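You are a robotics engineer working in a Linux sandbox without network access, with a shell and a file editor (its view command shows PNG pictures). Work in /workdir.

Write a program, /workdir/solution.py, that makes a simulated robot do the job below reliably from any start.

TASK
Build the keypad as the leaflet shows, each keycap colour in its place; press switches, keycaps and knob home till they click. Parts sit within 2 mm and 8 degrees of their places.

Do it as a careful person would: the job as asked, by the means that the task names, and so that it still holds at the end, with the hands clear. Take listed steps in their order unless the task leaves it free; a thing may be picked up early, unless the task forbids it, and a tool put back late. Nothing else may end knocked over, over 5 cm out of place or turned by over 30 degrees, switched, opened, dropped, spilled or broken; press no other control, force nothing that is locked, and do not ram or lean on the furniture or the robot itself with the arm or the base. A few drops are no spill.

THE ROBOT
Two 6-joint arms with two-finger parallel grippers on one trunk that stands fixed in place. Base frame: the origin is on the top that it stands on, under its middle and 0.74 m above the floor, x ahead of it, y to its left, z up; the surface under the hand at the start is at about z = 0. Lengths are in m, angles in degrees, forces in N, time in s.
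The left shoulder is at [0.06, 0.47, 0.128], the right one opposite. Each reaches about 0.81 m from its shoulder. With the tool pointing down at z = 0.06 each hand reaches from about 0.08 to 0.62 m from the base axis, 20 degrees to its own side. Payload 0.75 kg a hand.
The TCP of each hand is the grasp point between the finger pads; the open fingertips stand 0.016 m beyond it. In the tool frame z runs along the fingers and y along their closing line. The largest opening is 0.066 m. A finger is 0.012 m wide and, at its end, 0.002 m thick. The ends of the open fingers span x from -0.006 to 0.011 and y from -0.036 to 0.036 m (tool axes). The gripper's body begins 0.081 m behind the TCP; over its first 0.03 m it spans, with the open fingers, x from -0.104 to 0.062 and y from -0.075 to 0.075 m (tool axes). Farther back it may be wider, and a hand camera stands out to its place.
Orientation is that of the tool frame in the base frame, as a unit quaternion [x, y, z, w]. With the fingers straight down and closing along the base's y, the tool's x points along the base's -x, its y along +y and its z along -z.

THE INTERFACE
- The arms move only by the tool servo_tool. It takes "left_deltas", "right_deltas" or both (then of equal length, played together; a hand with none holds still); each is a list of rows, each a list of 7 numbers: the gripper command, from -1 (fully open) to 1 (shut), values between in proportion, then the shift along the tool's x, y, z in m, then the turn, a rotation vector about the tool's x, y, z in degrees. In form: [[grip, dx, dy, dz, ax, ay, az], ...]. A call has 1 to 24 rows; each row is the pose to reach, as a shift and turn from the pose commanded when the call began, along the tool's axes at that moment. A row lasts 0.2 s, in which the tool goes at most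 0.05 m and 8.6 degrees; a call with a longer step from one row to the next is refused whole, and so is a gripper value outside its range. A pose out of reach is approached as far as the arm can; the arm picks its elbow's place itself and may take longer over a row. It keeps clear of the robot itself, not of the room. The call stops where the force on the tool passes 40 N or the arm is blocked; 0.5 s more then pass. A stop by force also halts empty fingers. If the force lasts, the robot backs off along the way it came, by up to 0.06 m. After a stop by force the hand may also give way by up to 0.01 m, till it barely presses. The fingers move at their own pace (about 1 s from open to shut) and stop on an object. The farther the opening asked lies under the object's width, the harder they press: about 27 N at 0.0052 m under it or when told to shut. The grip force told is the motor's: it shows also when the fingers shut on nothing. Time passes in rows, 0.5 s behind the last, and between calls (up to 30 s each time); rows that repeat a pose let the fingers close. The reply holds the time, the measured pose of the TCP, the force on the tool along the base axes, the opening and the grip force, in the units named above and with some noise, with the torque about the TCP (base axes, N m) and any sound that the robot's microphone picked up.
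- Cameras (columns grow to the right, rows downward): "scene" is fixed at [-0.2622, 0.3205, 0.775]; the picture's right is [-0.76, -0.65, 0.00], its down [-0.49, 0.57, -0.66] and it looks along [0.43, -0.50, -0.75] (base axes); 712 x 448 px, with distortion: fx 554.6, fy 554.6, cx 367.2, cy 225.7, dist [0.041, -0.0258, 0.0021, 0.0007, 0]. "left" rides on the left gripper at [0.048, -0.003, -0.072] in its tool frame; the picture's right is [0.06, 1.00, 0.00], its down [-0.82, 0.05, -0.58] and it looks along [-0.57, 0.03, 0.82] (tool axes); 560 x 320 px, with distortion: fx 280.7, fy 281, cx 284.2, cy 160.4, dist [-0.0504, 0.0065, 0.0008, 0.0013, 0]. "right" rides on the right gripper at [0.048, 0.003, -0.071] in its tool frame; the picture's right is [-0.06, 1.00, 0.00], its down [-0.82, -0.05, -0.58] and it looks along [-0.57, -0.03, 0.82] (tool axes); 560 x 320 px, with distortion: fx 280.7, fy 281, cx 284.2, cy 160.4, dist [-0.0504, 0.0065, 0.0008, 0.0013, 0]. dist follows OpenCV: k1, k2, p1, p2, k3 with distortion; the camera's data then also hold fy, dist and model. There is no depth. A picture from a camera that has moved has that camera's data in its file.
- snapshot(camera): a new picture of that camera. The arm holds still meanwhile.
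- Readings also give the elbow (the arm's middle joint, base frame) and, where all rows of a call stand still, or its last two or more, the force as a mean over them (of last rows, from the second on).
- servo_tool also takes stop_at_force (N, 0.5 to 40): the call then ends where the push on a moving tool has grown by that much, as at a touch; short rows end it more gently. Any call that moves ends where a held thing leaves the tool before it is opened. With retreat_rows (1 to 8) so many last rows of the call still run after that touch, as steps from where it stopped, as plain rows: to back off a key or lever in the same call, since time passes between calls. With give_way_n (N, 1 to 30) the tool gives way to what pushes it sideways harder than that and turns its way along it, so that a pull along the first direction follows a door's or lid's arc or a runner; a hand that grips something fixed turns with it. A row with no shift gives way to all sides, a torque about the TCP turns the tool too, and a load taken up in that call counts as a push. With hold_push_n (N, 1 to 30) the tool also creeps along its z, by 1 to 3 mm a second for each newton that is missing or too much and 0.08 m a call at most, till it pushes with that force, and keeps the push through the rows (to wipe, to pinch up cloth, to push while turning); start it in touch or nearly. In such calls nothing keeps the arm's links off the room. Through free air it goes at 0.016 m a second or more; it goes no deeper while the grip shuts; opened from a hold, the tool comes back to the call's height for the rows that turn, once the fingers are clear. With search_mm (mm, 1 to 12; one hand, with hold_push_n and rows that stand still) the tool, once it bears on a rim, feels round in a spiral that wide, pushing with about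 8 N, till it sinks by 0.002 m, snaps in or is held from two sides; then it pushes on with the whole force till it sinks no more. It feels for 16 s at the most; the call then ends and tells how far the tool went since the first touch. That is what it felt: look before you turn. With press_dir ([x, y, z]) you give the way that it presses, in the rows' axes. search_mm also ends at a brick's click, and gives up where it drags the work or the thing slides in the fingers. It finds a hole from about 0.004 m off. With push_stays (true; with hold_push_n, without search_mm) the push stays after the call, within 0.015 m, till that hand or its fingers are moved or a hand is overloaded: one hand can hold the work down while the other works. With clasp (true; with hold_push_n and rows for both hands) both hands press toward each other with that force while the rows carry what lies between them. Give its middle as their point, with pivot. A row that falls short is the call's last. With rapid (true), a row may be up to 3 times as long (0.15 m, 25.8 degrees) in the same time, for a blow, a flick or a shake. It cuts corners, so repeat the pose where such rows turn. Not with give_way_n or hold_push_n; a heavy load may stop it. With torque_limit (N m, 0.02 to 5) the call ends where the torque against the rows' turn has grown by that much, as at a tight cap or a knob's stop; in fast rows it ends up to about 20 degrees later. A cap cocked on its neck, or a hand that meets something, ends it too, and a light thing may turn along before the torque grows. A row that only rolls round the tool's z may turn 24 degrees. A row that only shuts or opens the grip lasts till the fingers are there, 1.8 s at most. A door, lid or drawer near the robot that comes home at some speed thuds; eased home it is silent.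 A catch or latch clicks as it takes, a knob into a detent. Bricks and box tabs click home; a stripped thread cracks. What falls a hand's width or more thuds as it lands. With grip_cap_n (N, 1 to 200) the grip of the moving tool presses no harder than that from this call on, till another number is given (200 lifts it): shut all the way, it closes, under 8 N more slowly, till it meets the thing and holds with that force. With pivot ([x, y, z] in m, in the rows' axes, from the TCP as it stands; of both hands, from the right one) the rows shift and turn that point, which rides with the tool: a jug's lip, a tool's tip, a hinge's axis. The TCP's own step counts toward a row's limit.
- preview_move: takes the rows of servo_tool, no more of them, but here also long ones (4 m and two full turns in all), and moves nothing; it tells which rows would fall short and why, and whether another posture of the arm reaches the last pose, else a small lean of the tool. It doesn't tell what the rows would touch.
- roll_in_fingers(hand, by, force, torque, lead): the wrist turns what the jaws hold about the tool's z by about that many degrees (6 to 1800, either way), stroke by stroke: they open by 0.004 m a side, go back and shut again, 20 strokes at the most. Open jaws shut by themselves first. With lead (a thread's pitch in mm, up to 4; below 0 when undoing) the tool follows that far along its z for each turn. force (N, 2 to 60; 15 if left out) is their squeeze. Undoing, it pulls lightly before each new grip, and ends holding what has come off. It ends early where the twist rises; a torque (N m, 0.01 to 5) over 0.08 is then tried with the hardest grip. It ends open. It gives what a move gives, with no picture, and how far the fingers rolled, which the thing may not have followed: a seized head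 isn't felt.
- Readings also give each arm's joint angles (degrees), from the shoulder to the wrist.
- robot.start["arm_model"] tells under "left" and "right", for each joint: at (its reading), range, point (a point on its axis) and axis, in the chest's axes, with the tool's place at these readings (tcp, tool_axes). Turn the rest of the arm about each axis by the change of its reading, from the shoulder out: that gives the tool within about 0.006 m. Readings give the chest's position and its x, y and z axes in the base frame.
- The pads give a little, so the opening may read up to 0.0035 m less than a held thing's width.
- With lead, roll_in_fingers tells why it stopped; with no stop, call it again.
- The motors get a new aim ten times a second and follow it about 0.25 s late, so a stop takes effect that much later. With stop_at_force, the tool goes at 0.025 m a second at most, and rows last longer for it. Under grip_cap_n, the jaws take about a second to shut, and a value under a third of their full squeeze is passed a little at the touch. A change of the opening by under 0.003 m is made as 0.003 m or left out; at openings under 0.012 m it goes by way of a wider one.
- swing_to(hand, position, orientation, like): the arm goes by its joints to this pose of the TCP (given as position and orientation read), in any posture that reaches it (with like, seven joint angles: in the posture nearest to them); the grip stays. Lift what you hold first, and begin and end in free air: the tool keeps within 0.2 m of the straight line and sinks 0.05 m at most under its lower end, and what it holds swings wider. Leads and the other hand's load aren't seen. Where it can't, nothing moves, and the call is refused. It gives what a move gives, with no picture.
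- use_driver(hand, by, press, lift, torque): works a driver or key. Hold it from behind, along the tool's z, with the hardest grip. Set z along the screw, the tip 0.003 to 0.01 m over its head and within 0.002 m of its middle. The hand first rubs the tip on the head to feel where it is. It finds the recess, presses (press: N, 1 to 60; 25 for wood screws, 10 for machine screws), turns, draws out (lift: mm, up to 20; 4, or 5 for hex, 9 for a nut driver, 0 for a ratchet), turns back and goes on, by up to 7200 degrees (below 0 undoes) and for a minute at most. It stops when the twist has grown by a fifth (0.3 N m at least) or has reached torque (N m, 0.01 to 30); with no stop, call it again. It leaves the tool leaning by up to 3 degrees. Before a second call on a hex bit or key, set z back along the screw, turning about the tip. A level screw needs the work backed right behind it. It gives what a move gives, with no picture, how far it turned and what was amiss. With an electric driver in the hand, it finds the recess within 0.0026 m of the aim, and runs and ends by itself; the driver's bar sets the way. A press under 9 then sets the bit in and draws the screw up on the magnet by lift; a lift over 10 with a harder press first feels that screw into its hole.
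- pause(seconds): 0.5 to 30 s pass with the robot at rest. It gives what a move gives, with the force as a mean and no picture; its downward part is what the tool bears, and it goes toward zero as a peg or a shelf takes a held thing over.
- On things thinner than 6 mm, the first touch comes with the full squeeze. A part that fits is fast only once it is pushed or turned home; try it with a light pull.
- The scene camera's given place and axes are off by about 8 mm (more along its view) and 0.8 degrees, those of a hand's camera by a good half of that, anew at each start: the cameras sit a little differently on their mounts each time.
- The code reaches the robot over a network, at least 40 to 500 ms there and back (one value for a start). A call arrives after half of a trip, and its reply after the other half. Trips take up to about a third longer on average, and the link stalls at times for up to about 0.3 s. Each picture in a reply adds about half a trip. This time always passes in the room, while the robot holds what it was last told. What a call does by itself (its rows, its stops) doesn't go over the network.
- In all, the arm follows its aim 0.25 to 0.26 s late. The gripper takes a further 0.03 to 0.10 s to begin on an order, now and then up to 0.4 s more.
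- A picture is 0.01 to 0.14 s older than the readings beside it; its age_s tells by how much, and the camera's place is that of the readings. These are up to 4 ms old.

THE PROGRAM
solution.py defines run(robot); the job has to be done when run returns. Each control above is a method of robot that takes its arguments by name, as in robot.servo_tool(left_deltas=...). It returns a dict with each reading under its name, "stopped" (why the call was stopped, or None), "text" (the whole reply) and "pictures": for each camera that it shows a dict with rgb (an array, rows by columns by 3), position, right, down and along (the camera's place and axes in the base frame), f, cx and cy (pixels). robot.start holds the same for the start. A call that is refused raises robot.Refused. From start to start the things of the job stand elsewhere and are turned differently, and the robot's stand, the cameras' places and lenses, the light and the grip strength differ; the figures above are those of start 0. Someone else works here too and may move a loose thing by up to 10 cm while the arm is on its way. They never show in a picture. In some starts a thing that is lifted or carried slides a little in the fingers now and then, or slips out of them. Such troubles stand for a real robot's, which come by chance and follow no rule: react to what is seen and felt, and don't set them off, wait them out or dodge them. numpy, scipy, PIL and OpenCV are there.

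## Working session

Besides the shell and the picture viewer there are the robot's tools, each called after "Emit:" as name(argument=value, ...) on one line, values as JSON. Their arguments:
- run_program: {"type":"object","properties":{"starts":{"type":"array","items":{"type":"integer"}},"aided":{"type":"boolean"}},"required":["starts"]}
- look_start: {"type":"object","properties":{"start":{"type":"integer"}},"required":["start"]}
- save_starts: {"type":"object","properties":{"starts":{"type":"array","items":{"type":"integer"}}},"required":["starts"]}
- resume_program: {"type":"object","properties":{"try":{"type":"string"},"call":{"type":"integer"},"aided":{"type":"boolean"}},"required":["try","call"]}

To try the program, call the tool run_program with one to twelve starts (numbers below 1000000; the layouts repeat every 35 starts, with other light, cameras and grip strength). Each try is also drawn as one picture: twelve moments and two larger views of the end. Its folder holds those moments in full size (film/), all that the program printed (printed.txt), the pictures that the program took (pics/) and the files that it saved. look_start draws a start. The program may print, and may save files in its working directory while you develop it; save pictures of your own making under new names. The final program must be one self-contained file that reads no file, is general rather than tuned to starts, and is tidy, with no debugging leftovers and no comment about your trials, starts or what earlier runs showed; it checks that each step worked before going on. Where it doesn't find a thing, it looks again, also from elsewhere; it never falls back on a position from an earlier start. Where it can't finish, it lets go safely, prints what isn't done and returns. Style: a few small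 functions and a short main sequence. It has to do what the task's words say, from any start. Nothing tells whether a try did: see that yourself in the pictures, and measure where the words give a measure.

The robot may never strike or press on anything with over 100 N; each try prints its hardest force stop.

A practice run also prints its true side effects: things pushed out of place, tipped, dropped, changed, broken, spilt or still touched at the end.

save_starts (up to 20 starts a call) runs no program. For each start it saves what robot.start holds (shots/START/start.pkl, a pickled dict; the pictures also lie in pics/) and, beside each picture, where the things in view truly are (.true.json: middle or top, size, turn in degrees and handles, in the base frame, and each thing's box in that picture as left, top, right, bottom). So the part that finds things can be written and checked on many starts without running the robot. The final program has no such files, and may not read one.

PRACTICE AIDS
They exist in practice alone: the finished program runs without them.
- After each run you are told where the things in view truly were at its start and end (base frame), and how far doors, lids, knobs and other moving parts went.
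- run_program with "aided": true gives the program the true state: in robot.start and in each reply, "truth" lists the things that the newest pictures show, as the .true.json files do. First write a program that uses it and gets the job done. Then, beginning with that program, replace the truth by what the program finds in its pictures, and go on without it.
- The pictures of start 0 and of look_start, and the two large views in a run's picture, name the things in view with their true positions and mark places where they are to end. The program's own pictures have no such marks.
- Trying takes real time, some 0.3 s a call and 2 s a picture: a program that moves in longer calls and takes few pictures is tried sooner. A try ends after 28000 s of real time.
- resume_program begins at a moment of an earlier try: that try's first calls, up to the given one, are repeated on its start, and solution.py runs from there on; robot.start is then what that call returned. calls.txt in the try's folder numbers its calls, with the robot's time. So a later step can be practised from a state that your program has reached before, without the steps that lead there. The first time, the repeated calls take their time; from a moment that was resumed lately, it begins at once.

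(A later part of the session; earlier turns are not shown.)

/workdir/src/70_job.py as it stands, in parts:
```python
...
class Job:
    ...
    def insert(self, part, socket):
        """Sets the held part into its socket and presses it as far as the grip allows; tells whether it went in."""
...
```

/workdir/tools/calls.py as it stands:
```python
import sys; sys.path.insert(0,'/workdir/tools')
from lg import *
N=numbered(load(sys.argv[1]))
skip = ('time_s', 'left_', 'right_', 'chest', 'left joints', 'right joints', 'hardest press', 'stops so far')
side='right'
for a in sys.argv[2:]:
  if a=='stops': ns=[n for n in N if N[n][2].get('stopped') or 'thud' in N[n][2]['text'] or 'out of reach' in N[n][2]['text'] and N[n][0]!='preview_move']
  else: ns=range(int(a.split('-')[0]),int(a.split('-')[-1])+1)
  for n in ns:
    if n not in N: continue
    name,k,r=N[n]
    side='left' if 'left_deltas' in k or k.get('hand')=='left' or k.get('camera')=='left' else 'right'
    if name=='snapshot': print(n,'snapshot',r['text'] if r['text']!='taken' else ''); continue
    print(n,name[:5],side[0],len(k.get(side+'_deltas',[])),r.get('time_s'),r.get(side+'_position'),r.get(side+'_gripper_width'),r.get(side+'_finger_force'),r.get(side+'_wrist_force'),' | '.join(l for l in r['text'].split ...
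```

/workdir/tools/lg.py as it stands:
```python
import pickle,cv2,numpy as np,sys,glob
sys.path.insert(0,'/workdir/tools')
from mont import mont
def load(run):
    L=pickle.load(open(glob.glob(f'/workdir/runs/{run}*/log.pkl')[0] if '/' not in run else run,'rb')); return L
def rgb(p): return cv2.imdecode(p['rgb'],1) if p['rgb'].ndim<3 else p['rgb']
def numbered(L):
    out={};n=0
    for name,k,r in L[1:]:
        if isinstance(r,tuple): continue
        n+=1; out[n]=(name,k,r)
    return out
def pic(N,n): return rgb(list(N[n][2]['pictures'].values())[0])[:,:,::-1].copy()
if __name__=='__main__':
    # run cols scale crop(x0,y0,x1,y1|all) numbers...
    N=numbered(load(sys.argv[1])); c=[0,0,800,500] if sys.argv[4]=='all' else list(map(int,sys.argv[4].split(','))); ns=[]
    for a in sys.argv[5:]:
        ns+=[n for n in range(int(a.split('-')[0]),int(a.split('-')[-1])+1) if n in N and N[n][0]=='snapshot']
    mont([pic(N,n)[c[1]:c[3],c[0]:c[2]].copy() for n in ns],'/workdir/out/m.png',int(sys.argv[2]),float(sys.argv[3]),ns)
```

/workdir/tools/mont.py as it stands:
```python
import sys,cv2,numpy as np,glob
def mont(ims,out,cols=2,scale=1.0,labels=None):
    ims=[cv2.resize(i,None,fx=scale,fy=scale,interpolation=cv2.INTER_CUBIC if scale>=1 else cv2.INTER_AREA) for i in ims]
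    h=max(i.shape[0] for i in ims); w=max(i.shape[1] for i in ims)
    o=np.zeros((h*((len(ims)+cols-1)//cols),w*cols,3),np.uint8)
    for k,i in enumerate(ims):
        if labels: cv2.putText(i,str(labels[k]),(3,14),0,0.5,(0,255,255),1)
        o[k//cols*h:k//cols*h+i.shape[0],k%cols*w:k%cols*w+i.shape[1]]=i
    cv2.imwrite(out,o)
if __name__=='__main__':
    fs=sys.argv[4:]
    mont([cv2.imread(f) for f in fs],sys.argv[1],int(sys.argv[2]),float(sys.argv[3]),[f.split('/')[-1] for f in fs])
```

```bash
cd /workdir; cat src/50_room.py src/55_finding.py src/57_fallen.py
```

```text
# ---------------------------------------------------------------- keeping clear

CRUISE = 0.058
BODY = np.array([(x, side * y, z) for side in (-1, 1) for x, y, z in (
    (-104, 22, -85), (-65, 22, -85), (-104, 22, -125), (62, 20, -68), (62, 20, -110), (25, 75, -81), (-25, 75, -81),
    (25, 40, -81), (-25, 40, -81), (25, 75, -111), (-25, 75, -111), (35, 35, -200), (-35, 35, -200))]) * MM
FINGER_POINTS = np.array([(x, side * y, z) for side in (-1, 1) for low, high, back, z in (
    (-3, 9, 2.5, 16), (-6, 10, 6, 8), (-8, 11, 9, 1), (-11, 13, 13, -8), (-14, 14, 17, -16), (-17, 15, 27, -29), (-20, 15, 38, -42))
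    for x in (low, (low + high) / 2, high) for y in (0.01, back)]) * MM
LEAFLET_LEAN, LEAFLET_WIDTH, LEAFLET_HEIGHT = 27 * DEG, 0.42, 0.265


def tips_at(point, yaw, tilt=0.0):
    """The tool pose that has the fingertips at a point."""
    return pointing_down(point, yaw, tilt) @ pose(-TIPS)


def lifted(tool, height):
    return raised(tool, max(0.0, height - apply(tool, TIPS)[2]))


def hand_points(tool, opening):
    return apply(tool, np.r_[BODY, FINGER_POINTS + np.sign(FINGER_POINTS) * (0, opening / 2, 0)])


def before_leaflet(points, half_width):
    """How far points keep from a leaflet, in the frame of the middle of its foot."""
    x, y, z = points.T
    return np.max([z * np.sin(LEAFLET_LEAN) - x * np.cos(LEAFLET_LEAN), z - LEAFLET_HEIGHT, np.abs(y) - half_width], axis=0).min()


class Room:
    """What the arms must keep clear of: their own bases, the mast, the wall, the leaflets and the table."""

    MOST_SWING = 75.5 * DEG
    BERTH = 0.03

    def __init__(self):
        self.wall = -0.6
        self.leaflets = [(flat(0.395, 0.0, 0.0), 0.6), (flat(0.415, 0.47, 0.0), 0.275)]

    def on_open_table(self, point):
        x, y, _ = point
        return (np.hypot(x, y) > 0.07 and np.hypot(x - 0.06, abs(y) - 0.47) > 0.11 and x > -0.06 and y > self.wall + 0.025
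                and all(before_leaflet(apply(inverse(foot), [point]), half_width) > 0 for foot, half_width in self.leaflets))

    def margin(self, arm, tool, opening, boxes=(), berth=BERTH):
        """Roughly how many metres a pose has to spare, also from boxes, with a berth around the arm itself."""
        q = arm.joints_for(tool)
        limits = min(self.MOST_SWING + arm.outward * q[0], (50 * DEG - arm.outward * q[0]) * 0.3, 0.1 * min(
            q[2] - 32 * DEG, 176 * DEG - q[2], 75 * DEG - abs(q[3]), q[4] - 15 * DEG, 123 * DEG - q[4], 170 * DEG - abs(q[5])))
        if limits < -0.002:
            return limits
        hand, upper_arm = hand_points(tool, opening), about_z(q[0]) @ about_y(q[1])[:, 2]
        offsets, body = hand - arm.shoulder, hand[:len(BODY)]
        from_base = np.maximum(np.hypot(*offsets[:, :2].T) - 0.112 + 0.3 * hand[:, 2], hand[:, 2] - 0.085)
        from_arm = np.linalg.norm(offsets - np.outer(np.clip(offsets @ upper_arm, -0.04, 0.3), upper_arm), axis=1) - 0.035
        return min(
            limits, min(from_base.min(), from_arm.min()) - berth, body[:, 2].min() - 0.014,
            np.hypot(hand[:, 0] + 0.2 * hand[:, 2], hand[:, 1]).min() - 0.055,
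            min(hand[:, 1].min(), arm.shoulder[1] + 0.3 * upper_arm[1] - 0.03) - self.wall - 0.007,
            *(before_leaflet(apply(inverse(foot), hand), half_width) - 0.006 for foot, half_width in self.leaflets),
            *(np.max(np.abs(apply(inverse(place), hand)) - size - 0.02 * (np.arange(len(hand)) < len(BODY))[:, None] * (1, 1, 0.3),
                     axis=1).min() - 0.002 for place, size in boxes))

    def strain(self, arm, tool, opening, boxes):
        """How awkward it is to come down to a pose; infinite if that can't be done."""
        spare = self.margin(arm, lifted(raised(tool, 0.03), CRUISE), opening, berth=0)
        if spare > 0:
            spare = min(spare, self.margin(arm, tool, opening, boxes, berth=0))
        if spare <= 0:
            return np.inf
        q, cramped = arm.joints_for(tool), max(0, -self.margin(arm, tool, opening))
        return max(0, 60 * DEG - q[2]) + 0.5 * abs(q[3]) + 0.05 * abs(q[5]) + 100 * max(0, 0.004 - spare) + 15 * cramped

    def allows(self, arm, tool, opening, force):
        """Within the berth, the robot has the last word on whether it keeps clear of itself."""
        return self.margin(arm, tool, opening, berth=self.BERTH + force * MM) > 0 or arm.can_reach(tool, force)

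    def vantage(self, arm, point, distance, slant=0.0, yaw=None):
        """The pose from which the camera sees a point, as nearly as can be at that slant and facing that way."""
        choices = []
        for turn in np.arange(0, 360, 20) * DEG:
            for lean in np.array([0, 12, 24, 36, 48]) * DEG:
                tool = pointing_down(point - distance * about_z(turn) @ (np.sin(lean), 0, -np.cos(lean)), turn, lean - 25 * DEG)
                tool = lifted(tool @ pose(-arm.mount()[:3, 3]), CRUISE)
                if self.margin(arm, tool, OPENING) > 0.002:
                    wrong_way = 0.1 * np.abs(arm.joints_for(tool) - arm.q).max() if yaw is None else 1 - np.cos(turn - yaw)
                    choices.append((abs(lean - slant) + wrong_way, tool))
        return min(choices, key=lambda choice: choice[0], default=(0, None))[1]

    def level_path(self, arm, corners):
        """Joint angles through the corners, with the fingertips kept from sagging in between."""
        path = [corners[0]]
        for start, end in zip(corners, corners[1:]):
            tools = [arm.tool(q) for q in np.linspace(start, end, 2 + int(np.abs(end - start)[:5].max() / (10 * DEG)))]
            levels = np.linspace(*(max(CRUISE, apply(tool, TIPS)[2]) for tool in (tools[0], tools[-1])), len(tools))
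            path += [arm.joints_for(raised(tool, level - apply(tool, TIPS)[2])) for tool, level in zip(tools[1:], levels[1:])]
        return path

    def paths(self, arm, goal, height):
        """Ways to a place above the goal, straight or by a detour at that height; those that stay clearest come first."""
        ways = []
        for ends in sorted({height, CRUISE}, reverse=True):
            start, end = (arm.joints_for(lifted(tool, ends)) for tool in (arm.tool(), goal))
            middle = (start + end) / 2
            ways.append([start, end])
            for reach in (0.33, 0.27, 0.4):
                point = arm.shoulder * (1, 1, 0) + about_z(middle[0]) @ (reach, 0, height)
                detour = arm.joints_for(tips_at(point, middle[0]))
                ways.append([start, np.r_[detour[:5], middle[5]], end])
                ways.append([start, np.r_[start[0], detour[1:5], start[5]], np.r_[end[0], detour[1:5], end[5]], end])
        return sorted((self.level_path(arm, way) for way in ways),
                      key=lambda path: round(sum(max(0, 0.002 - self.margin(arm, arm.tool(q), arm.width)) for q in path), 3))

    def back_off(self, arm, height):
        """After a stop: rises to a height, and steps to where there is more room."""
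        arm.move(lifted(arm.tool(), height - 0.015))
        tools = [pose(about_z(way) @ (0.02, 0, 0)) @ lifted(arm.tool(), height) for way in np.arange(8) * np.pi / 4]
        for tool in sorted(tools, key=lambda tool: -self.margin(arm, tool, arm.width)):
            if arm.swing(tool):
                return

    def travel(self, arm, goal, height=CRUISE):
        """Rises, crosses and comes down to the goal; if something is in the way, once more higher up."""
        for height in (height, 0.13):
            if arm.upset:
                self.back_off(arm, CRUISE)
            routes = [path + [arm.joints_for(goal)] for path in self.paths(arm, goal, height)]
            if arm.follow(next((route for route in routes[:7] if arm.can_follow(route)), routes[0])):
                return
        raise Blocked()


# ---------------------------------------------------------------- finding things

WORK_AREA = np.array([[-0.06, -0.60], [0.56, 0.34]])
HUES = {"red": 3, "yellow": 44, "green": 140, "blue": 222, "purple": 272}


class TopView:
    """A picture redrawn from straight above, true to scale for things of one height (mm)."""

    def __init__(self, shot, height, pitch):
        self.pitch = pitch
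        x, y = np.meshgrid(*(np.arange(low, high, pitch * MM) for low, high in WORK_AREA.T))
        points = apply(inverse(shot.camera()), np.stack([x, y, np.full_like(x, height * MM)], axis=-1))
        pixels = shot.project(points)
        clear = shot.shows(pixels) & (points[..., 2] > 0.03) & (np.linalg.norm(points, axis=-1) < 0.45)
        left, top, width, depth = cv2.boundingRect(clear.astype(np.uint8)) if clear.sum() > 100 else (0, 0, 9, 9)
        window = np.s_[top:top + depth, left:left + width]
        self.corner, self.size = WORK_AREA[0] + np.array([left, top]) * pitch * MM, (width, depth)
        self.maps = edge_maps(sample(shot.image, pixels[window]), clear[window])

    def matches(self, rings, yaws, least, apart):
        """The places where outlines lie on the picture's edges, best first."""
        shape, tables = Shape(outline(*rings), spacing=1.6 * self.pitch), []
        for yaw in yaws:
            points, along = shape.points @ about_z(yaw).T / (self.pitch * MM), shape.along @ about_z(yaw).T
            tables.append(shifted_scores(self.maps, points[:, :2], along[:, 1::-1] * (1, -1), 0, self.size) / len(points))
        scores, best = np.max(tables, axis=0), np.argmax(tables, axis=0)
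        peaks = (scores > least) & (scores == cv2.dilate(scores, np.ones((int(apart / self.pitch),) * 2)))
        return [flat(*self.corner + np.array([u, v]) * self.pitch * MM, yaws[best[v, u]])
                for v, u in sorted(np.argwhere(peaks), key=lambda peak: -scores[tuple(peak)])]


def fit_at(shot, shape, place, doubt, tries=6):
    return best_fit(shot, shape, inverse(shot.camera()) @ place, np.diag(doubt ** 2), tries)


def levelled(place):
    return flat(*place[:2, 3], heading(place))


def find_case(shot, shape):
    """How many edge points of the case a picture shows, and its place."""
    places = TopView(shot, PLATE, 2.5).matches([rectangle(132, 78, 0)], np.arange(0, 180, 3) * DEG, 0.1, 40)[:3]
    fits = [fit_at(shot, shape, place @ flat(0, 0, turn), spread(3, 8, 2.5, 2), 10) for place in places for turn in (0, np.pi)]
    return max([(fit.matched * (fit.support > 0.62), levelled(shot.camera() @ fit.view)) for fit in fits],
               key=lambda found: found[0], default=(0, None))


def colours_at(shot, view, points):
    """The colours of those points (mm) that the picture shows, if that is most of them."""
    pixels = shot.project(apply(view, points * MM))
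    shown = shot.shows(pixels)
    return sample(shot.image, pixels[shown][None])[0].clip(1) if shown.mean() > 0.55 else np.full((1, 3), np.nan)


def part_name(shot, view, kind):
    """What the colours on its top say that a part of this kind is; None if they don't fit the kind."""
    top, radius = (16, 9) if kind is KNOB else (11, 5.2) if kind is SWITCH else (10, 6)
    rim = np.median(colours_at(shot, view, circle(2 * radius, top)), axis=0)
    middle = np.mean(colours_at(shot, view, np.vstack([circle(size, top) for size in (2, 4, 6)])), axis=0)
    if np.isnan(rim + middle).any():
        return None
    hue, saturation, _ = cv2.cvtColor(np.float32([[rim / 255]]), cv2.COLOR_RGB2HSV)[0, 0]
    shade = min(HUES, key=lambda name: abs((hue - HUES[name] + 180) % 360 - 180)) if saturation > 0.33 else "white"
    red_middle, darker = middle[0] / middle[1] > 1.3 * rim[0] / rim[1], middle[0] / rim[0]
    if kind is KNOB:
        return "knob" if (shade == "yellow" or rim.min() > 170) and darker > 0.7 else None
    if kind is SWITCH:
        return "switch" if shade == "white" and red_middle else None
    marks = {"white": not red_middle and 0.65 < darker < 0.97, "yellow": darker < 0.92}
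    return shade + " keycap" if marks.get(shade, middle.min() > 1.3 * rim.min()) else None


def looks_like(shot, fit, name):
    return fit.support > kind_of(name).clear and part_name(shot, fit.view, kind_of(name)) == name


def find_parts(shot):
    """The parts that stand upright in a picture: name, place and how well they fit."""
    top, quarter = TopView(shot, 11, 1.0), np.arange(0, 90, 10) * DEG
    for kind, rings, yaws in ((SWITCH, [square(14.4, 0), square(6.9, 0)], quarter), (CAP, [square(15.5, 0)], quarter),
                              (KNOB, [circle(25.8, 0)], [0.0])):
        for place in top.matches(rings, yaws, 0.24, 25)[:15]:
            ray = place[:3, 3] + (0, 0, 11 * MM) - shot.camera()[:3, 3]
            place = pose(ray * (1, 1, 0) / ray[2] * (kind is KNOB) * 5 * MM) @ place
            if part_name(shot, inverse(shot.camera()) @ place, kind):
                fit = fit_at(shot, kind.shape, place, spread(1, 1.5, 0.3, 4), 3)
                name = part_name(shot, fit.view, kind)
                if name and fit.support > 0.5:
                    yield name, levelled(shot.camera() @ fit.view), fit.support


def leaflet_outline(count):
    """Points along the foot and the sides of the leaflet, and the directions into the paper."""
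    up, across = np.array([np.sin(LEAFLET_LEAN), 0, np.cos(LEAFLET_LEAN)]), np.array([0, 1, 0])
    shares = np.linspace(0.02, 0.98, count)[:, None]
    points = [across * LEAFLET_WIDTH * (shares - 0.5), *(side * across * LEAFLET_WIDTH / 2 + up * 0.25 * shares for side in (-1, 1))]
    return np.vstack(points), np.repeat([up, across, -across], count, axis=0)


def find_leaflet(shots):
    """The middle of the leaflet's foot: where paper begins along all its edges. None if it is not seen."""
    points, inward = leaflet_outline(20)
    places = np.array([flat(x, y, yaw * DEG) for x in np.arange(0.38, 0.56, 0.004) for y in np.arange(-0.32, 0.1, 0.006)
                       for yaw in (-4.5, -3, -1.5, 0, 1.5, 3, 4.5)], np.float32)
    probes = np.c_[np.r_[points + 5 * MM * inward, points - 5 * MM * inward], np.ones(2 * len(points))].astype(np.float32)
    scores, counts = np.zeros((2, len(places), len(points)))
    for shot in shots:
        seen = np.swapaxes((inverse(shot.camera()).astype(np.float32) @ places @ probes.T)[:, :3], 1, 2)
        pixels = shot.project(seen)
        paper, beside = np.split(np.log(sample(shot.image.min(axis=2) + 10, pixels).clip(1)), 2, axis=1)
        both = np.logical_and(*np.split(shot.shows(pixels) & (seen[..., 2] > 0.03), 2, axis=1))
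        scores, counts = scores + both * np.clip(paper - beside, -0.3, 0.3), counts + both
    scores = np.sum(scores / (counts + 0.5), axis=1) / (np.sum(counts > 0, axis=1) + 15)
    note("leaflet", scores.max(), places[scores.argmax()].astype(float), scores[np.abs(places[:, 0, 3] - places[scores.argmax(), 0, 3]) > 0.025].max())
    return places[scores.argmax()].astype(float) if scores.max() > 0.05 else None


def find_wall(shots):
    """The y of the wall on the right, a little beyond where the table's colour ends. None if it is not seen."""
    x, y = np.meshgrid(np.arange(0.18, 0.5, 0.004), np.arange(-0.7, -0.55, 0.002))
    steps, counts = np.zeros((2, len(y) - 4))
    for shot in shots:
        points = apply(inverse(shot.camera()), np.stack([x, y, 0 * x], axis=-1))
        pixels = shot.project(points)
        colours, shown = np.log(sample(shot.image + 10, pixels).clip(1)), shot.shows(pixels) & (points[..., 2] > 0.03)
        warmth, both = colours[..., 0] - colours[..., 2], shown[4:] & shown[:-4]
        steps, counts = steps + np.sum(both * (warmth[4:] - warmth[:-4]), axis=1), counts + both.sum(axis=1)
    steps /= counts + 3
    note("wall", steps.max(), y[steps.argmax() + 2, 0] * 1000, counts[steps.argmax()])
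    return y[steps.argmax() + 2, 0] - 0.02 if steps.max() > 0.15 else None


# ---------------------------------------------------------------- finding a part that has fallen

# Paints as tones: red and blue less green, over the sum of all three, and the log of that sum over the picture's median.
PAINTS = {"red": (0.33, -0.02, -0.55), "yellow": (0.11, -0.26, -0.1), "green": (-0.18, -0.18, -0.5), "blue": (-0.08, 0.18, -0.35),
          "purple": (0.11, 0.18, -0.4), "white": (0.01, -0.02, 0.15), "black": (0.0, -0.01, -1.3), "brass": (0.1, -0.18, 0.0)}


def paints_of(name):
    """The paints of a part, in the order of its shape's solids."""
    return [PAINTS[paint] for paint in {"switch": ["black", "white", "red"], "knob": ["brass"]}.get(name, name.split()[:1])]


def tones(image, level):
    red, green, blue = np.moveaxis(np.float32(image), 2, 0)
    total = red + green + blue + 20
    return np.dstack([(red - green) / total, (blue - green) / total, np.log(total / level)])


def likeness(shot, paints, span):
    """For each paint, from -1 to 1: how much likelier a pixel shows it than something much wider than span pixels."""
    cell, clear = np.array([0.012, 0.012, 0.15]), shot.clear > 0
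    level = np.median(shot.image.sum(axis=2)[clear]) + 20
    own = tones(cv2.GaussianBlur(shot.image, (0, 0), 0.6), level)
    broad = tones(cv2.medianBlur(np.uint8(shot.image), int(span) * 2 + 1), level)
    shares = gaussian_filter(np.histogramdd((broad[clear] / cell + 32).clip(0, 63), [np.arange(65)] * 3)[0], 1) / clear.sum()
    usual = np.log(shares[tuple((own / cell + 32).clip(0, 63).astype(int).transpose(2, 0, 1))] / cell.prod() + 1)
    maps = []
    for paint in paints:
        scatter = np.r_[0.025 + 0.15 * np.abs(paint[:2]), 0.45]
        maps.append(-0.5 * np.sum(((own - paint) / scatter) ** 2, axis=2) - np.log(15.7 * scatter.prod()) - usual)
    return np.float32(np.dstack(maps).clip(-2, 2) * clear[..., None] / 2)


def silhouettes(shot, shape, view, corner, size):
    """A square of the picture, with a layer for each solid of a shape and one for a ring around them."""
    layers = np.zeros((size, size), np.uint8)
    solids = [apply(view, solid * MM) for solid in shape.solids]
    for number in np.argsort([-np.linalg.norm(solid.mean(axis=0)) for solid in solids]).tolist():
        cv2.fillConvexPoly(layers, cv2.convexHull(np.int32((shot.project(solids[number]) - corner) * 16)), number + 1, shift=4)
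    layers[(layers == 0) & (cv2.dilate(layers, np.ones((size // 5 | 1,) * 2)) > 0)] = len(solids) + 1
    return np.float32(layers[..., None] == np.arange(len(solids) + 1) + 1)


def ground_under(points, case):
    """The height of the table or, over the case, of its plate."""
    return PLATE * MM * np.all(np.abs(apply(inverse(case), points)[..., :2]) < (0.066, 0.039), axis=-1)


class Stances:
    """The ways in which a part can come to rest, and how well they match the paints and edges in pictures."""

    def __init__(self, name, case):
        self.kind, self.case = kind_of(name), case
        self.shape, self.middle = shape_of(name), np.array([0, 0, self.kind.body / 2])
        self.paints = paints_of(name)
        self.angles = DEG * np.array([(yaw, lean) for lean in self.kind.leans for yaw in range(0, 360 if lean % 180 else 90, 10)])
        self.rotations = np.array([about_z(yaw) @ about_y(lean) for yaw, lean in self.angles])

    def blobs(self, shot):
        """The points at which a picture shows patches of the part's paints, the clearest first."""
        span = self.kind.width * MM * shot.focal[0] / shot.camera()[2, 3]
        patches = sum(np.sqrt((cv2.GaussianBlur(layer, (0, 0), span / 3) - cv2.GaussianBlur(layer, (0, 0), span)).clip(0))
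                      for layer in np.moveaxis(likeness(shot, self.paints, span).clip(0), 2, 0))
        peaks = (patches > 0.25) & (patches == cv2.dilate(patches, np.ones((int(span),) * 2)))
        for v, u in sorted(np.argwhere(peaks), key=lambda peak: -patches[tuple(peak)]):
            point = shot.points_at((u, v), ground_under(shot.points_at((u, v), (PLATE + 7) * MM), self.case) + 7 * MM)[0]
            if np.linalg.norm(point - shot.camera()[:3, 3]) < 0.3:
                yield point

    def match(self, shot, point, reach=9):
        """For each stance, with its middle within so many mm of a point: the best score, and the middle's pixel."""
        back = inverse(shot.camera())
        centre, scale = shot.project(apply(back, point)), MM * shot.focal[0] / max(apply(back, point)[2], 0.08)
        span, reach = self.kind.width * scale, int(reach * scale)
        size, corner = int(2.2 * span), np.round(centre - int(1.1 * span))
        gains = likeness(shot, self.paints, span)
        window = cv2.warpAffine(np.dstack([gains, -gains.max(axis=2).clip(0)]), np.c_[np.eye(2), reach - corner], (size + 2 * reach,) * 2)
        repeats, found = np.where(np.hypot(*self.shape.points[:, :2].T) < 6 * MM, 3, 1), []
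        for rotation in self.rotations:
            view = back @ pose(point, rotation) @ pose(-self.middle * MM)
            pixels, normals, seen = shot.trace(self.shape, view)
            counted = np.repeat(np.arange(len(seen)), seen * repeats)
            edges = shifted_scores(shot.maps(), pixels[counted], normals[counted], -reach, (2 * reach + 1,) * 2) / (seen.sum() + 10)
            scores = 4 * edges + cv2.matchTemplate(window, silhouettes(shot, self.shape, view, corner, size), cv2.TM_CCORR) / span ** 2
            found.append((scores.max(), *centre - reach + np.unravel_index(scores.argmax(), scores.shape)[::-1]))
        return np.array(found)

    def best(self, shots, point):
        """The stance and place that several pictures agree on best: score, the level pose under the middle, and lean."""
        heights = -(self.rotations[:, 2] @ (np.vstack(self.shape.solids) - self.middle).T).min(axis=1) * MM
        grounds, likenesses, sightings, choices = np.arange(0, 34, 3) * MM, [], [], []
        for shot in shots:
            match = self.match(shot, point, 12)
            likenesses.append(match[:, 0])
            sightings.append([shot.points_at(match[:, 1:], ground + heights) for ground in grounds])
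        for ground, points in zip(grounds, np.swapaxes(sightings, 0, 1)):
            middles = points.mean(axis=0)
            scatter = np.linalg.norm(points - middles, axis=2).mean(axis=0) / MM
            propped = (ground - ground_under(middles, self.case)) / MM
            scores = np.mean(likenesses, axis=0) - 0.3 * (scatter - 1).clip(0) - np.maximum(0.03 * propped, -0.1 * propped)
            yaw, lean = self.angles[scores.argmax()]
            choices.append((scores.max(), flat(*middles[scores.argmax(), :2], yaw, ground), lean))
        return max(choices, key=lambda choice: choice[0])
```

```bash
cd /workdir; python tools/calls.py 037_start49 144-168; sed -n 86,110p runs/037_start49/printed.txt | cut -c1-170;  sed -n 283,298p runs/037_start49/printed.txt | cut -c1-170; grep -c SLIDE runs/03*/printed.txt | grep -v ":0"; grep -h "slid " runs/03*/printed.txt
```

```text
144 servo r 7 193.6 [0.19, 0.0018, 0.0402] 0.0133 29.2 [-0.4, 4.5, 4.1] 
145 servo r 10 196.2 [0.1895, 0.0018, 0.0351] 0.0133 29.0 [-2.0, -3.6, 6.3] 
146 snapshot 
147 servo r 5 198.2 [0.1892, 0.0018, 0.0341] 0.0133 29.2 [3.2, 12.9, 12.9] heard: snap
148 servo r 3 199.4 [0.1892, 0.0018, 0.0341] 0.0133 29.4 [-0.6, -2.7, -4.4] 
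149 snapshot 
150 servo r 1 200.6 [0.1892, 0.0018, 0.0342] 0.0133 29.4 [-2.3, -8.0, -6.7] 
151 servo r 1 201.6 [0.1891, 0.0018, 0.0343] 0.0215 0.0 [0.2, 3.6, -1.4] 
152 servo r 5 203.2 [0.1893, 0.002, 0.0616] 0.0215 0.0 [-0.5, -1.0, -7.4] 
153 previ r 6 None None None None None every row is in reach
154 servo r 6 223.1 [0.1865, 0.0012, 0.0626] 0.0215 0.0 [2.3, 6.3, 4.0] 
155 snapshot 
156 servo r 4 224.8 [0.1867, 0.0024, 0.0524] 0.0215 0.1 [1.3, 3.4, 5.4] 
157 snapshot 
158 servo r 5 226.6 [0.1864, 0.0017, 0.0414] 0.0215 0.1 [0.3, -2.6, 2.6] 
159 servo r 6 228.5 [0.1864, 0.0019, 0.0357] 0.0215 0.1 [-1.2, 0.8, 4.2] 
160 servo r 2 229.5 [0.1865, 0.002, 0.0357] 0.0215 0.0 [-2.0, -6.1, -2.2] 
161 servo r 1 230.5 [0.1864, 0.0021, 0.0358] 0.0133 29.7 [-1.5, -3.9, -0.7] 
162 servo r 1 231.3 [0.1864, 0.0021, 0.0358] 0.0133 30.4 [-0.3, -4.2, -0.6] 
163 servo r 22 236.3 [0.2183, -0.0258, 0.042] 0.0029 30.0 [0.8, 17.5, -1.2] heard: pop
164 servo r 1 237.1 [0.2186, -0.0259, 0.0419] 0.0029 29.8 [2.4, 11.3, 1.3] 
165 servo r 1 238.8 [0.2186, -0.0259, 0.0418] 0.0209 0.0 [0.6, 1.6, 1.3] 
166 servo r 5 240.4 [0.2211, -0.0279, 0.0674] 0.0209 0.1 [0.4, -1.2, -7.8] 
167 previ r 10 None None None None None every row is in reach
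168 servo r 10 243.2 [0.1825, -0.0499, 0.1207] 0.0655 0.1 [0.3, 2.6, -5.9] 
 139  187.1 down [ 0.33  0.79 18.24] [ 0.6 -2.2 10.8] 0 True
 142  190.0 hold 0.92 [-1.04 -0.1   1.05] rpy [ 0.04 -0.01 -0.21] 13.30
 142  190.0 case 0.86 120 [ 0.1  -0.22  0.03]
 144  193.6 line [ 0.    0.07 -0.19]
 146  196.2 hold 0.91 [-0.95 -0.11  1.  ] rpy [ 0.04 -0.21 -0.16] 13.30
 146  196.2 case 0.84 90 [-0.12 -0.07  0.1 ]
 146  196.2 down [-0.09  0.2  15.02] [-2.  -3.6  6.3] 0 True
 147  198.2   push 8 [ 3.2 12.9 12.9] True
 149  199.4 hold 0.94 [-0.86 -0.13  0.92] rpy [ 0.03 -0.49 -0.1 ] 13.30
 149  199.4 case 0.83 87 [0.03 0.22 0.16]
 149  199.4 pressed 1 [-0.04  0.19 13.84] True
 152  203.2 SEATED switch 1
 152  203.2 SLIDE switch right 0.00 0.10 [159.07 -44.53  -0.02] rpy [  0.     0.01 -91.85] [187.91 -73.37  -0.02] rpy [   0.      0.01 -103.85]
 155  223.1 case 0.95 230 [0.06 0.02 0.04]
 157  224.8 case 0.96 206 [ 0.03 -0.12  0.27]
 159  228.5 line [-0.53 -0.23 -0.32]
 163  236.3 slid [181.98 -65.32   4.6 ] rpy [  -0.21    1.51 -103.49] [ 0.8 17.5 -1.2] 0.00
 169  243.2 spot case 297 [173.02 -60.35   0.  ] rpy [   0.      0.   -108.47]
 178  253.8 study 0.89 308 [ 0.03 -0.1  -0.18  0.7   0.94 -0.21 -0.86  0.43  0.25]
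 178  253.8 study 0.89 295 [-0.01 -0.02 -0.33  0.66  1.14 -0.24 -0.94  0.34  0.24]
 178  253.8 study 0.84 297 [-0.01  0.01 -0.24  0.84  0.95 -0.2  -0.81  0.35  0.22]
 179  258.0 PLAN switch right 0.00 0.40 None 0.00
 182  262.2 confirm 0.93 [-1.85  1.83  0.45] switch
 184  263.9 confirm 0.93 [ 0.11 -0.06  0.35] switch
 186  268.2 line [ 0.58 -0.28 -0.7 ]
 488  672.8 PLAN red keycap right 0.00 0.46 None 0.00
 491  677.8 confirm 0.96 [-2.5  -0.35  0.53] red keycap
 493  679.7 confirm 0.96 [-0.14 -0.27 -0.14] red keycap
 495  683.4 line [-0.49 -0.98 -1.01]
 497  685.8 grasp [ 0.91 -0.01  0.17] rpy [-0.05 -0.02 -0.43] 16.80
 499  687.3 hold 0.93 [ 0.62 -0.11  0.01] rpy [ 0.03  0.68 -0.09] 16.80
 502  690.4 hold 0.92 [ 0.63 -0.13 -0.09] rpy [ 0.04  1.15 -0.09] 16.80
 502  690.4 case 0.79 213 [-0.35 -0.85 -0.5 ]
 504  692.5 hold 0.95 [ 0.59 -0.14 -0.12] rpy [ 0.05  1.5  -0.11] 16.20
 504  692.5 case 0.80 206 [-0.06 -0.07  0.04]
 506  696.0 line [-0.51 -0.   -0.8 ]
 508  698.6 hold 0.95 [ 0.57 -0.14 -0.13] rpy [ 0.06  1.61 -0.12] 16.20
 508  698.6 case 0.89 210 [ 0.1  -0.1  -0.05]
 508  698.6 down [ 0.34 -0.34 25.94] [0.8 2.9 1.6] 1 True
 511  702.8 SEATED red keycap 1
 511  702.8 PLAN yellow keycap right 0.00 0.33 None 0.00
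runs/034_start29/printed.txt:1
runs/035_start29/printed.txt:1
runs/037_start49/printed.txt:1
 115  186.1 slid [  61.59 -291.75    1.38] rpy [  -0.43   -0.84 -131.16] [-0.1  7.9  0.1] 0.01
 513  629.5 slid [  63.51 -288.93    0.23] rpy [  -0.44   -0.79 -131.05] [-3.9  7.2 -0.4] 0.01
 163  236.3 slid [181.98 -65.32   4.6 ] rpy [  -0.21    1.51 -103.49] [ 0.8 17.5 -1.2] 0.00
```

```bash
cd /workdir; cat tools/lg.py | head -30; cat > /tmp/snd.py <<'E'
import sys,glob,re,collections; sys.path.insert(0,'/workdir/tools')
from lg import *
C=collections.Counter()
for d in sorted(glob.glob('runs/0[23]*_start*')):
    try: N=numbered(load(d[5:]))
    except Exception as e: continue
    for n in N:
        r=N[n][2]
        if isinstance(r,dict):
            for m in re.findall(r'heard: (.*)',r['text']):
                C[m]+=1
                if m!='snap': print(d[5:],n,N[n][0],m)
print(C)
E
python /tmp/snd.py
```

```text
import pickle,cv2,numpy as np,sys,glob
sys.path.insert(0,'/workdir/tools')
from mont import mont
def load(run):
    L=pickle.load(open(glob.glob(f'/workdir/runs/{run}*/log.pkl')[0] if '/' not in run else run,'rb')); return L
def rgb(p): return cv2.imdecode(p['rgb'],1) if p['rgb'].ndim<3 else p['rgb']
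def numbered(L):
    out={};n=0
    for name,k,r in L[1:]:
        if isinstance(r,tuple): continue
        n+=1; out[n]=(name,k,r)
    return out
def pic(N,n): return rgb(list(N[n][2]['pictures'].values())[0])[:,:,::-1].copy()
if __name__=='__main__':
    # run cols scale crop(x0,y0,x1,y1|all) numbers...
    N=numbered(load(sys.argv[1])); c=[0,0,800,500] if sys.argv[4]=='all' else list(map(int,sys.argv[4].split(','))); ns=[]
    for a in sys.argv[5:]:
        ns+=[n for n in range(int(a.split('-')[0]),int(a.split('-')[-1])+1) if n in N and N[n][0]=='snapshot']
    mont([pic(N,n)[c[1]:c[3],c[0]:c[2]].copy() for n in ns],'/workdir/out/m.png',int(sys.argv[2]),float(sys.argv[3]),ns)
020_start0 122 servo_tool pop
020_start5 177 servo_tool thud
036_start31 224 servo_tool thud
036_start31 520 servo_tool pop
036_start31 592 servo_tool pop
037_start49 163 servo_tool pop
Counter({'snap': 622, 'pop': 4, 'thud': 2})
```

```bash
cd /workdir; python tools/calls.py 036_start31 512-530 586-600;  awk '$1>=500 && $1<=640' runs/036_start31/printed.txt | grep -v "hold \|case \|line \|confirm" | cut -c1-170
```

```text
512 servo r 24 770.6 [0.309, -0.0939, 0.0748] 0.0241 0.2 [-6.7, -10.0, -1.3] 
513 servo r 3 771.9 [0.3089, -0.0945, 0.0715] 0.0241 0.0 [0.9, 3.0, 4.7] 
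514 snapshot 
515 servo r 1 774.5 [0.3086, -0.0951, 0.0709] 0.0006 0.1 [0.4, 1.6, 3.9] 
516 servo r 5 776.2 [0.3081, -0.0962, 0.061] 0.0006 0.1 [1.2, 2.2, 5.8] 
517 servo r 7 778.3 [0.307, -0.0967, 0.0535] 0.0006 0.1 [0.7, -0.4, 4.1] 
518 servo r 4 779.8 [0.3095, -0.0965, 0.0586] 0.0006 0.0 [-1.5, -0.3, -8.4] 
519 servo r 6 781.7 [0.3083, -0.0956, 0.0539] 0.0006 0.0 [-0.4, -2.3, 3.7] 
520 servo r 10 784.5 [0.3089, -0.0939, 0.052] 0.0006 0.1 [-0.6, -1.8, 5.4] heard: pop
521 servo r 4 786.0 [0.3088, -0.0939, 0.0517] 0.0006 0.1 [7.6, 10.1, 17.1] 
522 servo r 4 787.5 [0.3088, -0.0939, 0.0508] 0.0006 0.4 [-0.7, -0.7, 13.7] 
523 servo r 4 789.0 [0.3088, -0.0939, 0.0507] 0.0006 0.3 [5.8, 9.5, 24.2] 
524 servo r 4 790.5 [0.3087, -0.094, 0.0506] 0.0006 0.1 [5.9, 8.8, 29.2] 
525 servo r 4 792.0 [0.3087, -0.094, 0.0511] 0.0006 0.8 [-2.1, -2.9, -1.2] 
526 servo r 1 792.9 [0.3086, -0.0938, 0.0513] 0.0006 0.1 [2.4, 0.7, -0.5] 
527 servo r 4 794.4 [0.3084, -0.094, 0.0715] 0.0006 0.1 [0.5, -0.7, -7.9] 
528 servo r 1 795.7 [0.3085, -0.0935, 0.0724] 0.0235 0.1 [-0.6, -0.5, -6.9] 
529 snapshot 
530 servo r 8 798.6 [0.3085, -0.0947, 0.0489] 0.0235 0.0 [-2.2, -2.5, 4.6] 
586 servo r 4 884.1 [0.3099, -0.0935, 0.0445] 0.0162 24.4 [0.0, 1.2, 15.4] 
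587 servo r 4 885.6 [0.3099, -0.0934, 0.0443] 0.0162 24.2 [4.8, 8.9, 24.4] 
588 servo r 4 887.1 [0.3098, -0.0934, 0.0418] 0.0165 24.9 [0.0, 3.3, 18.6] heard: snap
589 servo r 3 888.4 [0.3098, -0.0933, 0.0419] 0.0165 25.2 [2.4, 3.4, -1.0] 
590 snapshot 
591 servo r 1 889.8 [0.3099, -0.0935, 0.042] 0.0165 25.3 [0.7, 0.1, -0.5] 
592 servo r 1 891.0 [0.3101, -0.0939, 0.0421] 0.0235 0.0 [1.7, 2.2, -2.2] heard: pop
593 servo r 5 892.6 [0.3088, -0.0961, 0.0676] 0.0235 0.0 [-0.1, 0.3, -8.6] 
594 snapshot 
595 servo r 7 895.3 [0.3087, -0.0947, 0.0513] 0.0235 0.1 [1.6, 2.4, 5.9] 
596 servo r 7 897.4 [0.3094, -0.0949, 0.0422] 0.0235 0.0 [-6.5, -10.1, 0.1] 
597 servo r 5 899.1 [0.3105, -0.093, 0.0518] 0.0235 0.0 [2.8, 4.2, -6.0] 
598 servo r 7 901.2 [0.3105, -0.0932, 0.0465] 0.0235 0.2 [2.1, 1.5, 4.9] 
599 servo r 4 902.8 [0.3093, -0.0949, 0.0511] 0.0235 0.0 [9.0, 11.7, -4.9] 
600 servo r 7 904.9 [0.3091, -0.0937, 0.0466] 0.0235 0.1 [3.1, 1.3, 5.4] 
 504  754.4 DROP yellow keycap [-1.05 -0.95] 16.00
 504  754.4 SLIPPED yellow keycap [ 306.93 -101.74   66.44] rpy [-179.78    1.04 -126.07]
 510  764.1 SOCKET (np.float64(0.82), np.int64(74), 'yellow keycap', array([-0.08, -0.03,  0.44, -0.79,  0.26,  0.27])) (np.float64(0.83), np.int64(76), 'yellow keycap', 
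 521  786.0   push 8 [ 7.6 10.1 17.1] True
 522  787.5   push 13 [-0.7 -0.7 13.7] True
 523  789.0   push 18 [ 5.8  9.5 24.2] True
 524  790.5   push 23 [ 5.9  8.8 29.2] True
 525  792.0 tapped 0 [-2.2   0.64  0.66] rpy [ 0.26 -1.39 -0.02]
 538  813.9 pulled 16.50 16.50 True
 538  813.9 PLAN yellow keycap right -8.00 2.02 [ 310. -180.    0.] rpy [0. 0. 0.] None
 543  822.4 rest [ 309.62 -181.46   -0.47] rpy [ 0.02 -0.14 -0.22] [-2.1 -1.6  5.8]
 556  835.1 SOCKET (np.float64(0.29), np.int64(28), None, array([ 0.82,  0.83, -0.03, -0.4 ,  0.99, -2.51])) (np.float64(0.37), np.int64(34), None, array([-0.11,  3.34,  
 559  839.2 SOCKET (np.float64(0.42), np.int64(35), None, array([-0.33,  0.11, -0.84, -2.01,  1.61, -0.64])) (np.float64(0.42), np.int64(35), None, array([-0.44,  0.14, -
 560  843.4 PLAN yellow keycap right -8.00 0.37 None 0.00
 569  858.6 grasp [-0.67 -0.63  0.24] rpy [-0.17  0.11  0.01] 16.80
 584  880.5 down [-0.36  0.12 26.93] [3.2 5.1 8.2] 0 True
 585  882.6   push 8 [ 1.3  3.2 12.4] True
 586  884.1   push 13 [ 0.   1.2 15.4] True
 587  885.6   push 18 [ 4.8  8.9 24.4] True
 588  887.1   push 23 [ 0.   3.3 18.6] True
 590  888.4 pressed 1 [ 0.51 -0.07 23.53] True
 593  892.6 SEATED yellow keycap 1
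 607  917.4 pulled 17.40 17.40 True
 608  917.4 PULLTEST yellow keycap True [('keypad case', [0.28, -0.107, 0.016])]
 611  922.8 PLAN green keycap right 0.00 0.48 None 0.00
 620  935.5 grasp [-0.15 -0.09 -0.54] rpy [ 0.1  -0.06 -0.13] 16.20
 630  947.4 DROP green keycap [-0.49 -0.61] 2.00
 630  947.4 SLIPPED green keycap [ 294.33 -120.88   51.96] rpy [-179.89    1.05 -125.34]
 636  956.8 SOCKET (np.float64(0.92), np.int64(70), 'green keycap', array([ 0.04,  0.28,  0.02,  0.52, -0.85,  0.68])) (np.float64(0.94), np.int64(73), 'green keycap', ar
```

```bash
cd /workdir; python tools/lg.py 036_start31 3 1.6 120,40,460,300 495-594; python tools/calls.py 020_start0 112-126; awk '$1>=440 && $1<=505' runs/036_start31/printed.txt | grep -v "hold \|case \|line \|confirm" | cut -c1-170;  grep -n "SEATED\|PULLTEST\|DROP" runs/036_start31/printed.txt | cut -c1-100
```

```text
112 servo l 7 223.1 [0.2351, 0.1673, 0.0388] 0.0145 27.1 [-1.3, 0.3, 2.1] 
113 servo l 4 224.7 [0.2357, 0.1661, 0.0446] 0.0145 26.9 [-0.9, 1.8, -9.2] 
114 servo l 6 226.8 [0.235, 0.1656, 0.04] 0.0145 26.6 [2.5, -0.7, 5.7] 
115 servo l 4 228.5 [0.2356, 0.1648, 0.0466] 0.0145 27.0 [-1.4, 0.9, -9.3] 
116 servo l 7 230.8 [0.2355, 0.1655, 0.0399] 0.0145 26.9 [1.5, -1.0, 4.9] 
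117 servo l 9 233.4 [0.2359, 0.1655, 0.0342] 0.0145 27.4 [-0.7, -0.5, 13.7] 
118 snapshot 
119 servo l 3 235.6 [0.236, 0.1655, 0.0335] 0.0145 27.1 [0.9, -3.3, 17.3] 
120 servo l 3 237.1 [0.2359, 0.1655, 0.0336] 0.0145 27.1 [-0.3, -3.7, 20.3] 
121 servo l 3 238.5 [0.2359, 0.1655, 0.0335] 0.0145 27.0 [-0.9, -5.4, 23.3] 
122 servo l 3 240.0 [0.2358, 0.1655, 0.0335] 0.0145 27.1 [1.9, -0.8, 0.0] heard: pop
123 snapshot 
124 servo l 1 241.7 [0.2358, 0.1655, 0.0336] 0.0145 26.9 [1.0, -2.5, -1.2] 
125 servo l 1 243.0 [0.2361, 0.1658, 0.0336] 0.0246 0.0 [1.5, -2.1, -1.5] heard: snap
126 servo l 5 244.9 [0.2372, 0.1666, 0.0612] 0.0246 0.0 [-1.4, 1.4, -8.5] 
 446  671.3 DROP red keycap [-1.06 -2.09] 2.00
 446  671.3 SLIPPED red keycap [322.31 -82.33  52.6 ] rpy [-179.97    0.99 -125.92]
 452  680.8 SOCKET (np.float64(0.44), np.int64(52), None, array([-0.16, -0.68,  0.55,  0.3 , -2.6 ,  2.33])) (np.float64(0.42), np.int64(58), None, array([-0.22, -1.25,  
 455  685.1 SOCKET (np.float64(0.37), np.int64(41), 'red keycap', array([-0.17,  0.22,  0.16, -0.39, -1.69,  1.13])) (np.float64(0.38), np.int64(43), 'red keycap', array(
 458  689.7 hints []
 461  694.2 hints []
 471  704.2 hints []
 474  708.0 hints []
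 477  711.8 hints []
 480  716.4 hints []
 483  720.2 hints []
 483  720.2 STUCK the red keycap was not found
 484  724.5 PLAN yellow keycap right 0.00 0.36 None 0.00
 494  740.8 grasp [ 1.06 -0.2  -0.41] rpy [ 0.23  0.25 -0.19] 16.50
 504  754.4 DROP yellow keycap [-1.05 -0.95] 16.00
 504  754.4 SLIPPED yellow keycap [ 306.93 -101.74   66.44] rpy [-179.78    1.04 -126.07]
42:  96  143.3 SEATED switch 1
46: 103  153.4 PULLTEST switch False [('keypad case', [0.281, -0.107, 0.016])]
58: 126  185.7 DROP switch [-0.01  0.13] 2.00
65: 143  215.7 SEATED switch 0
86: 175  266.1 SEATED switch 1
143: 322  482.4 SEATED switch 1
155: 344  516.8 DROP switch [-0.58  1.91] 2.00
162: 361  547.0 SEATED switch 0
206: 416  626.2 SEATED switch 1
210: 423  636.4 PULLTEST switch False [('keypad case', [0.28, -0.106, 0.016])]
222: 446  671.3 DROP red keycap [-1.06 -2.09] 2.00
247: 504  754.4 DROP yellow keycap [-1.05 -0.95] 16.00
294: 593  892.6 SEATED yellow keycap 1
302: 608  917.4 PULLTEST yellow keycap True [('keypad case', [0.28, -0.107, 0.016])]
314: 630  947.4 DROP green keycap [-0.49 -0.61] 2.00
326: 653  986.8 SEATED green keycap 0
459: 889 1349.6 DROP blue keycap [ 0.04 -0.25] 8.00
511:1002 1517.6 DROP white keycap [2.85 1.64] 2.00
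548:1097 1646.5 SEATED white keycap 1
560:1116 1672.2 DROP purple keycap [ 0.77 -0.24] 2.00
605:1206 1813.0 SEATED purple keycap 0
618:1227 1843.0 DROP knob [ 0.49 -0.11] 16.00
658:1309 1961.9 SEATED knob 1
```

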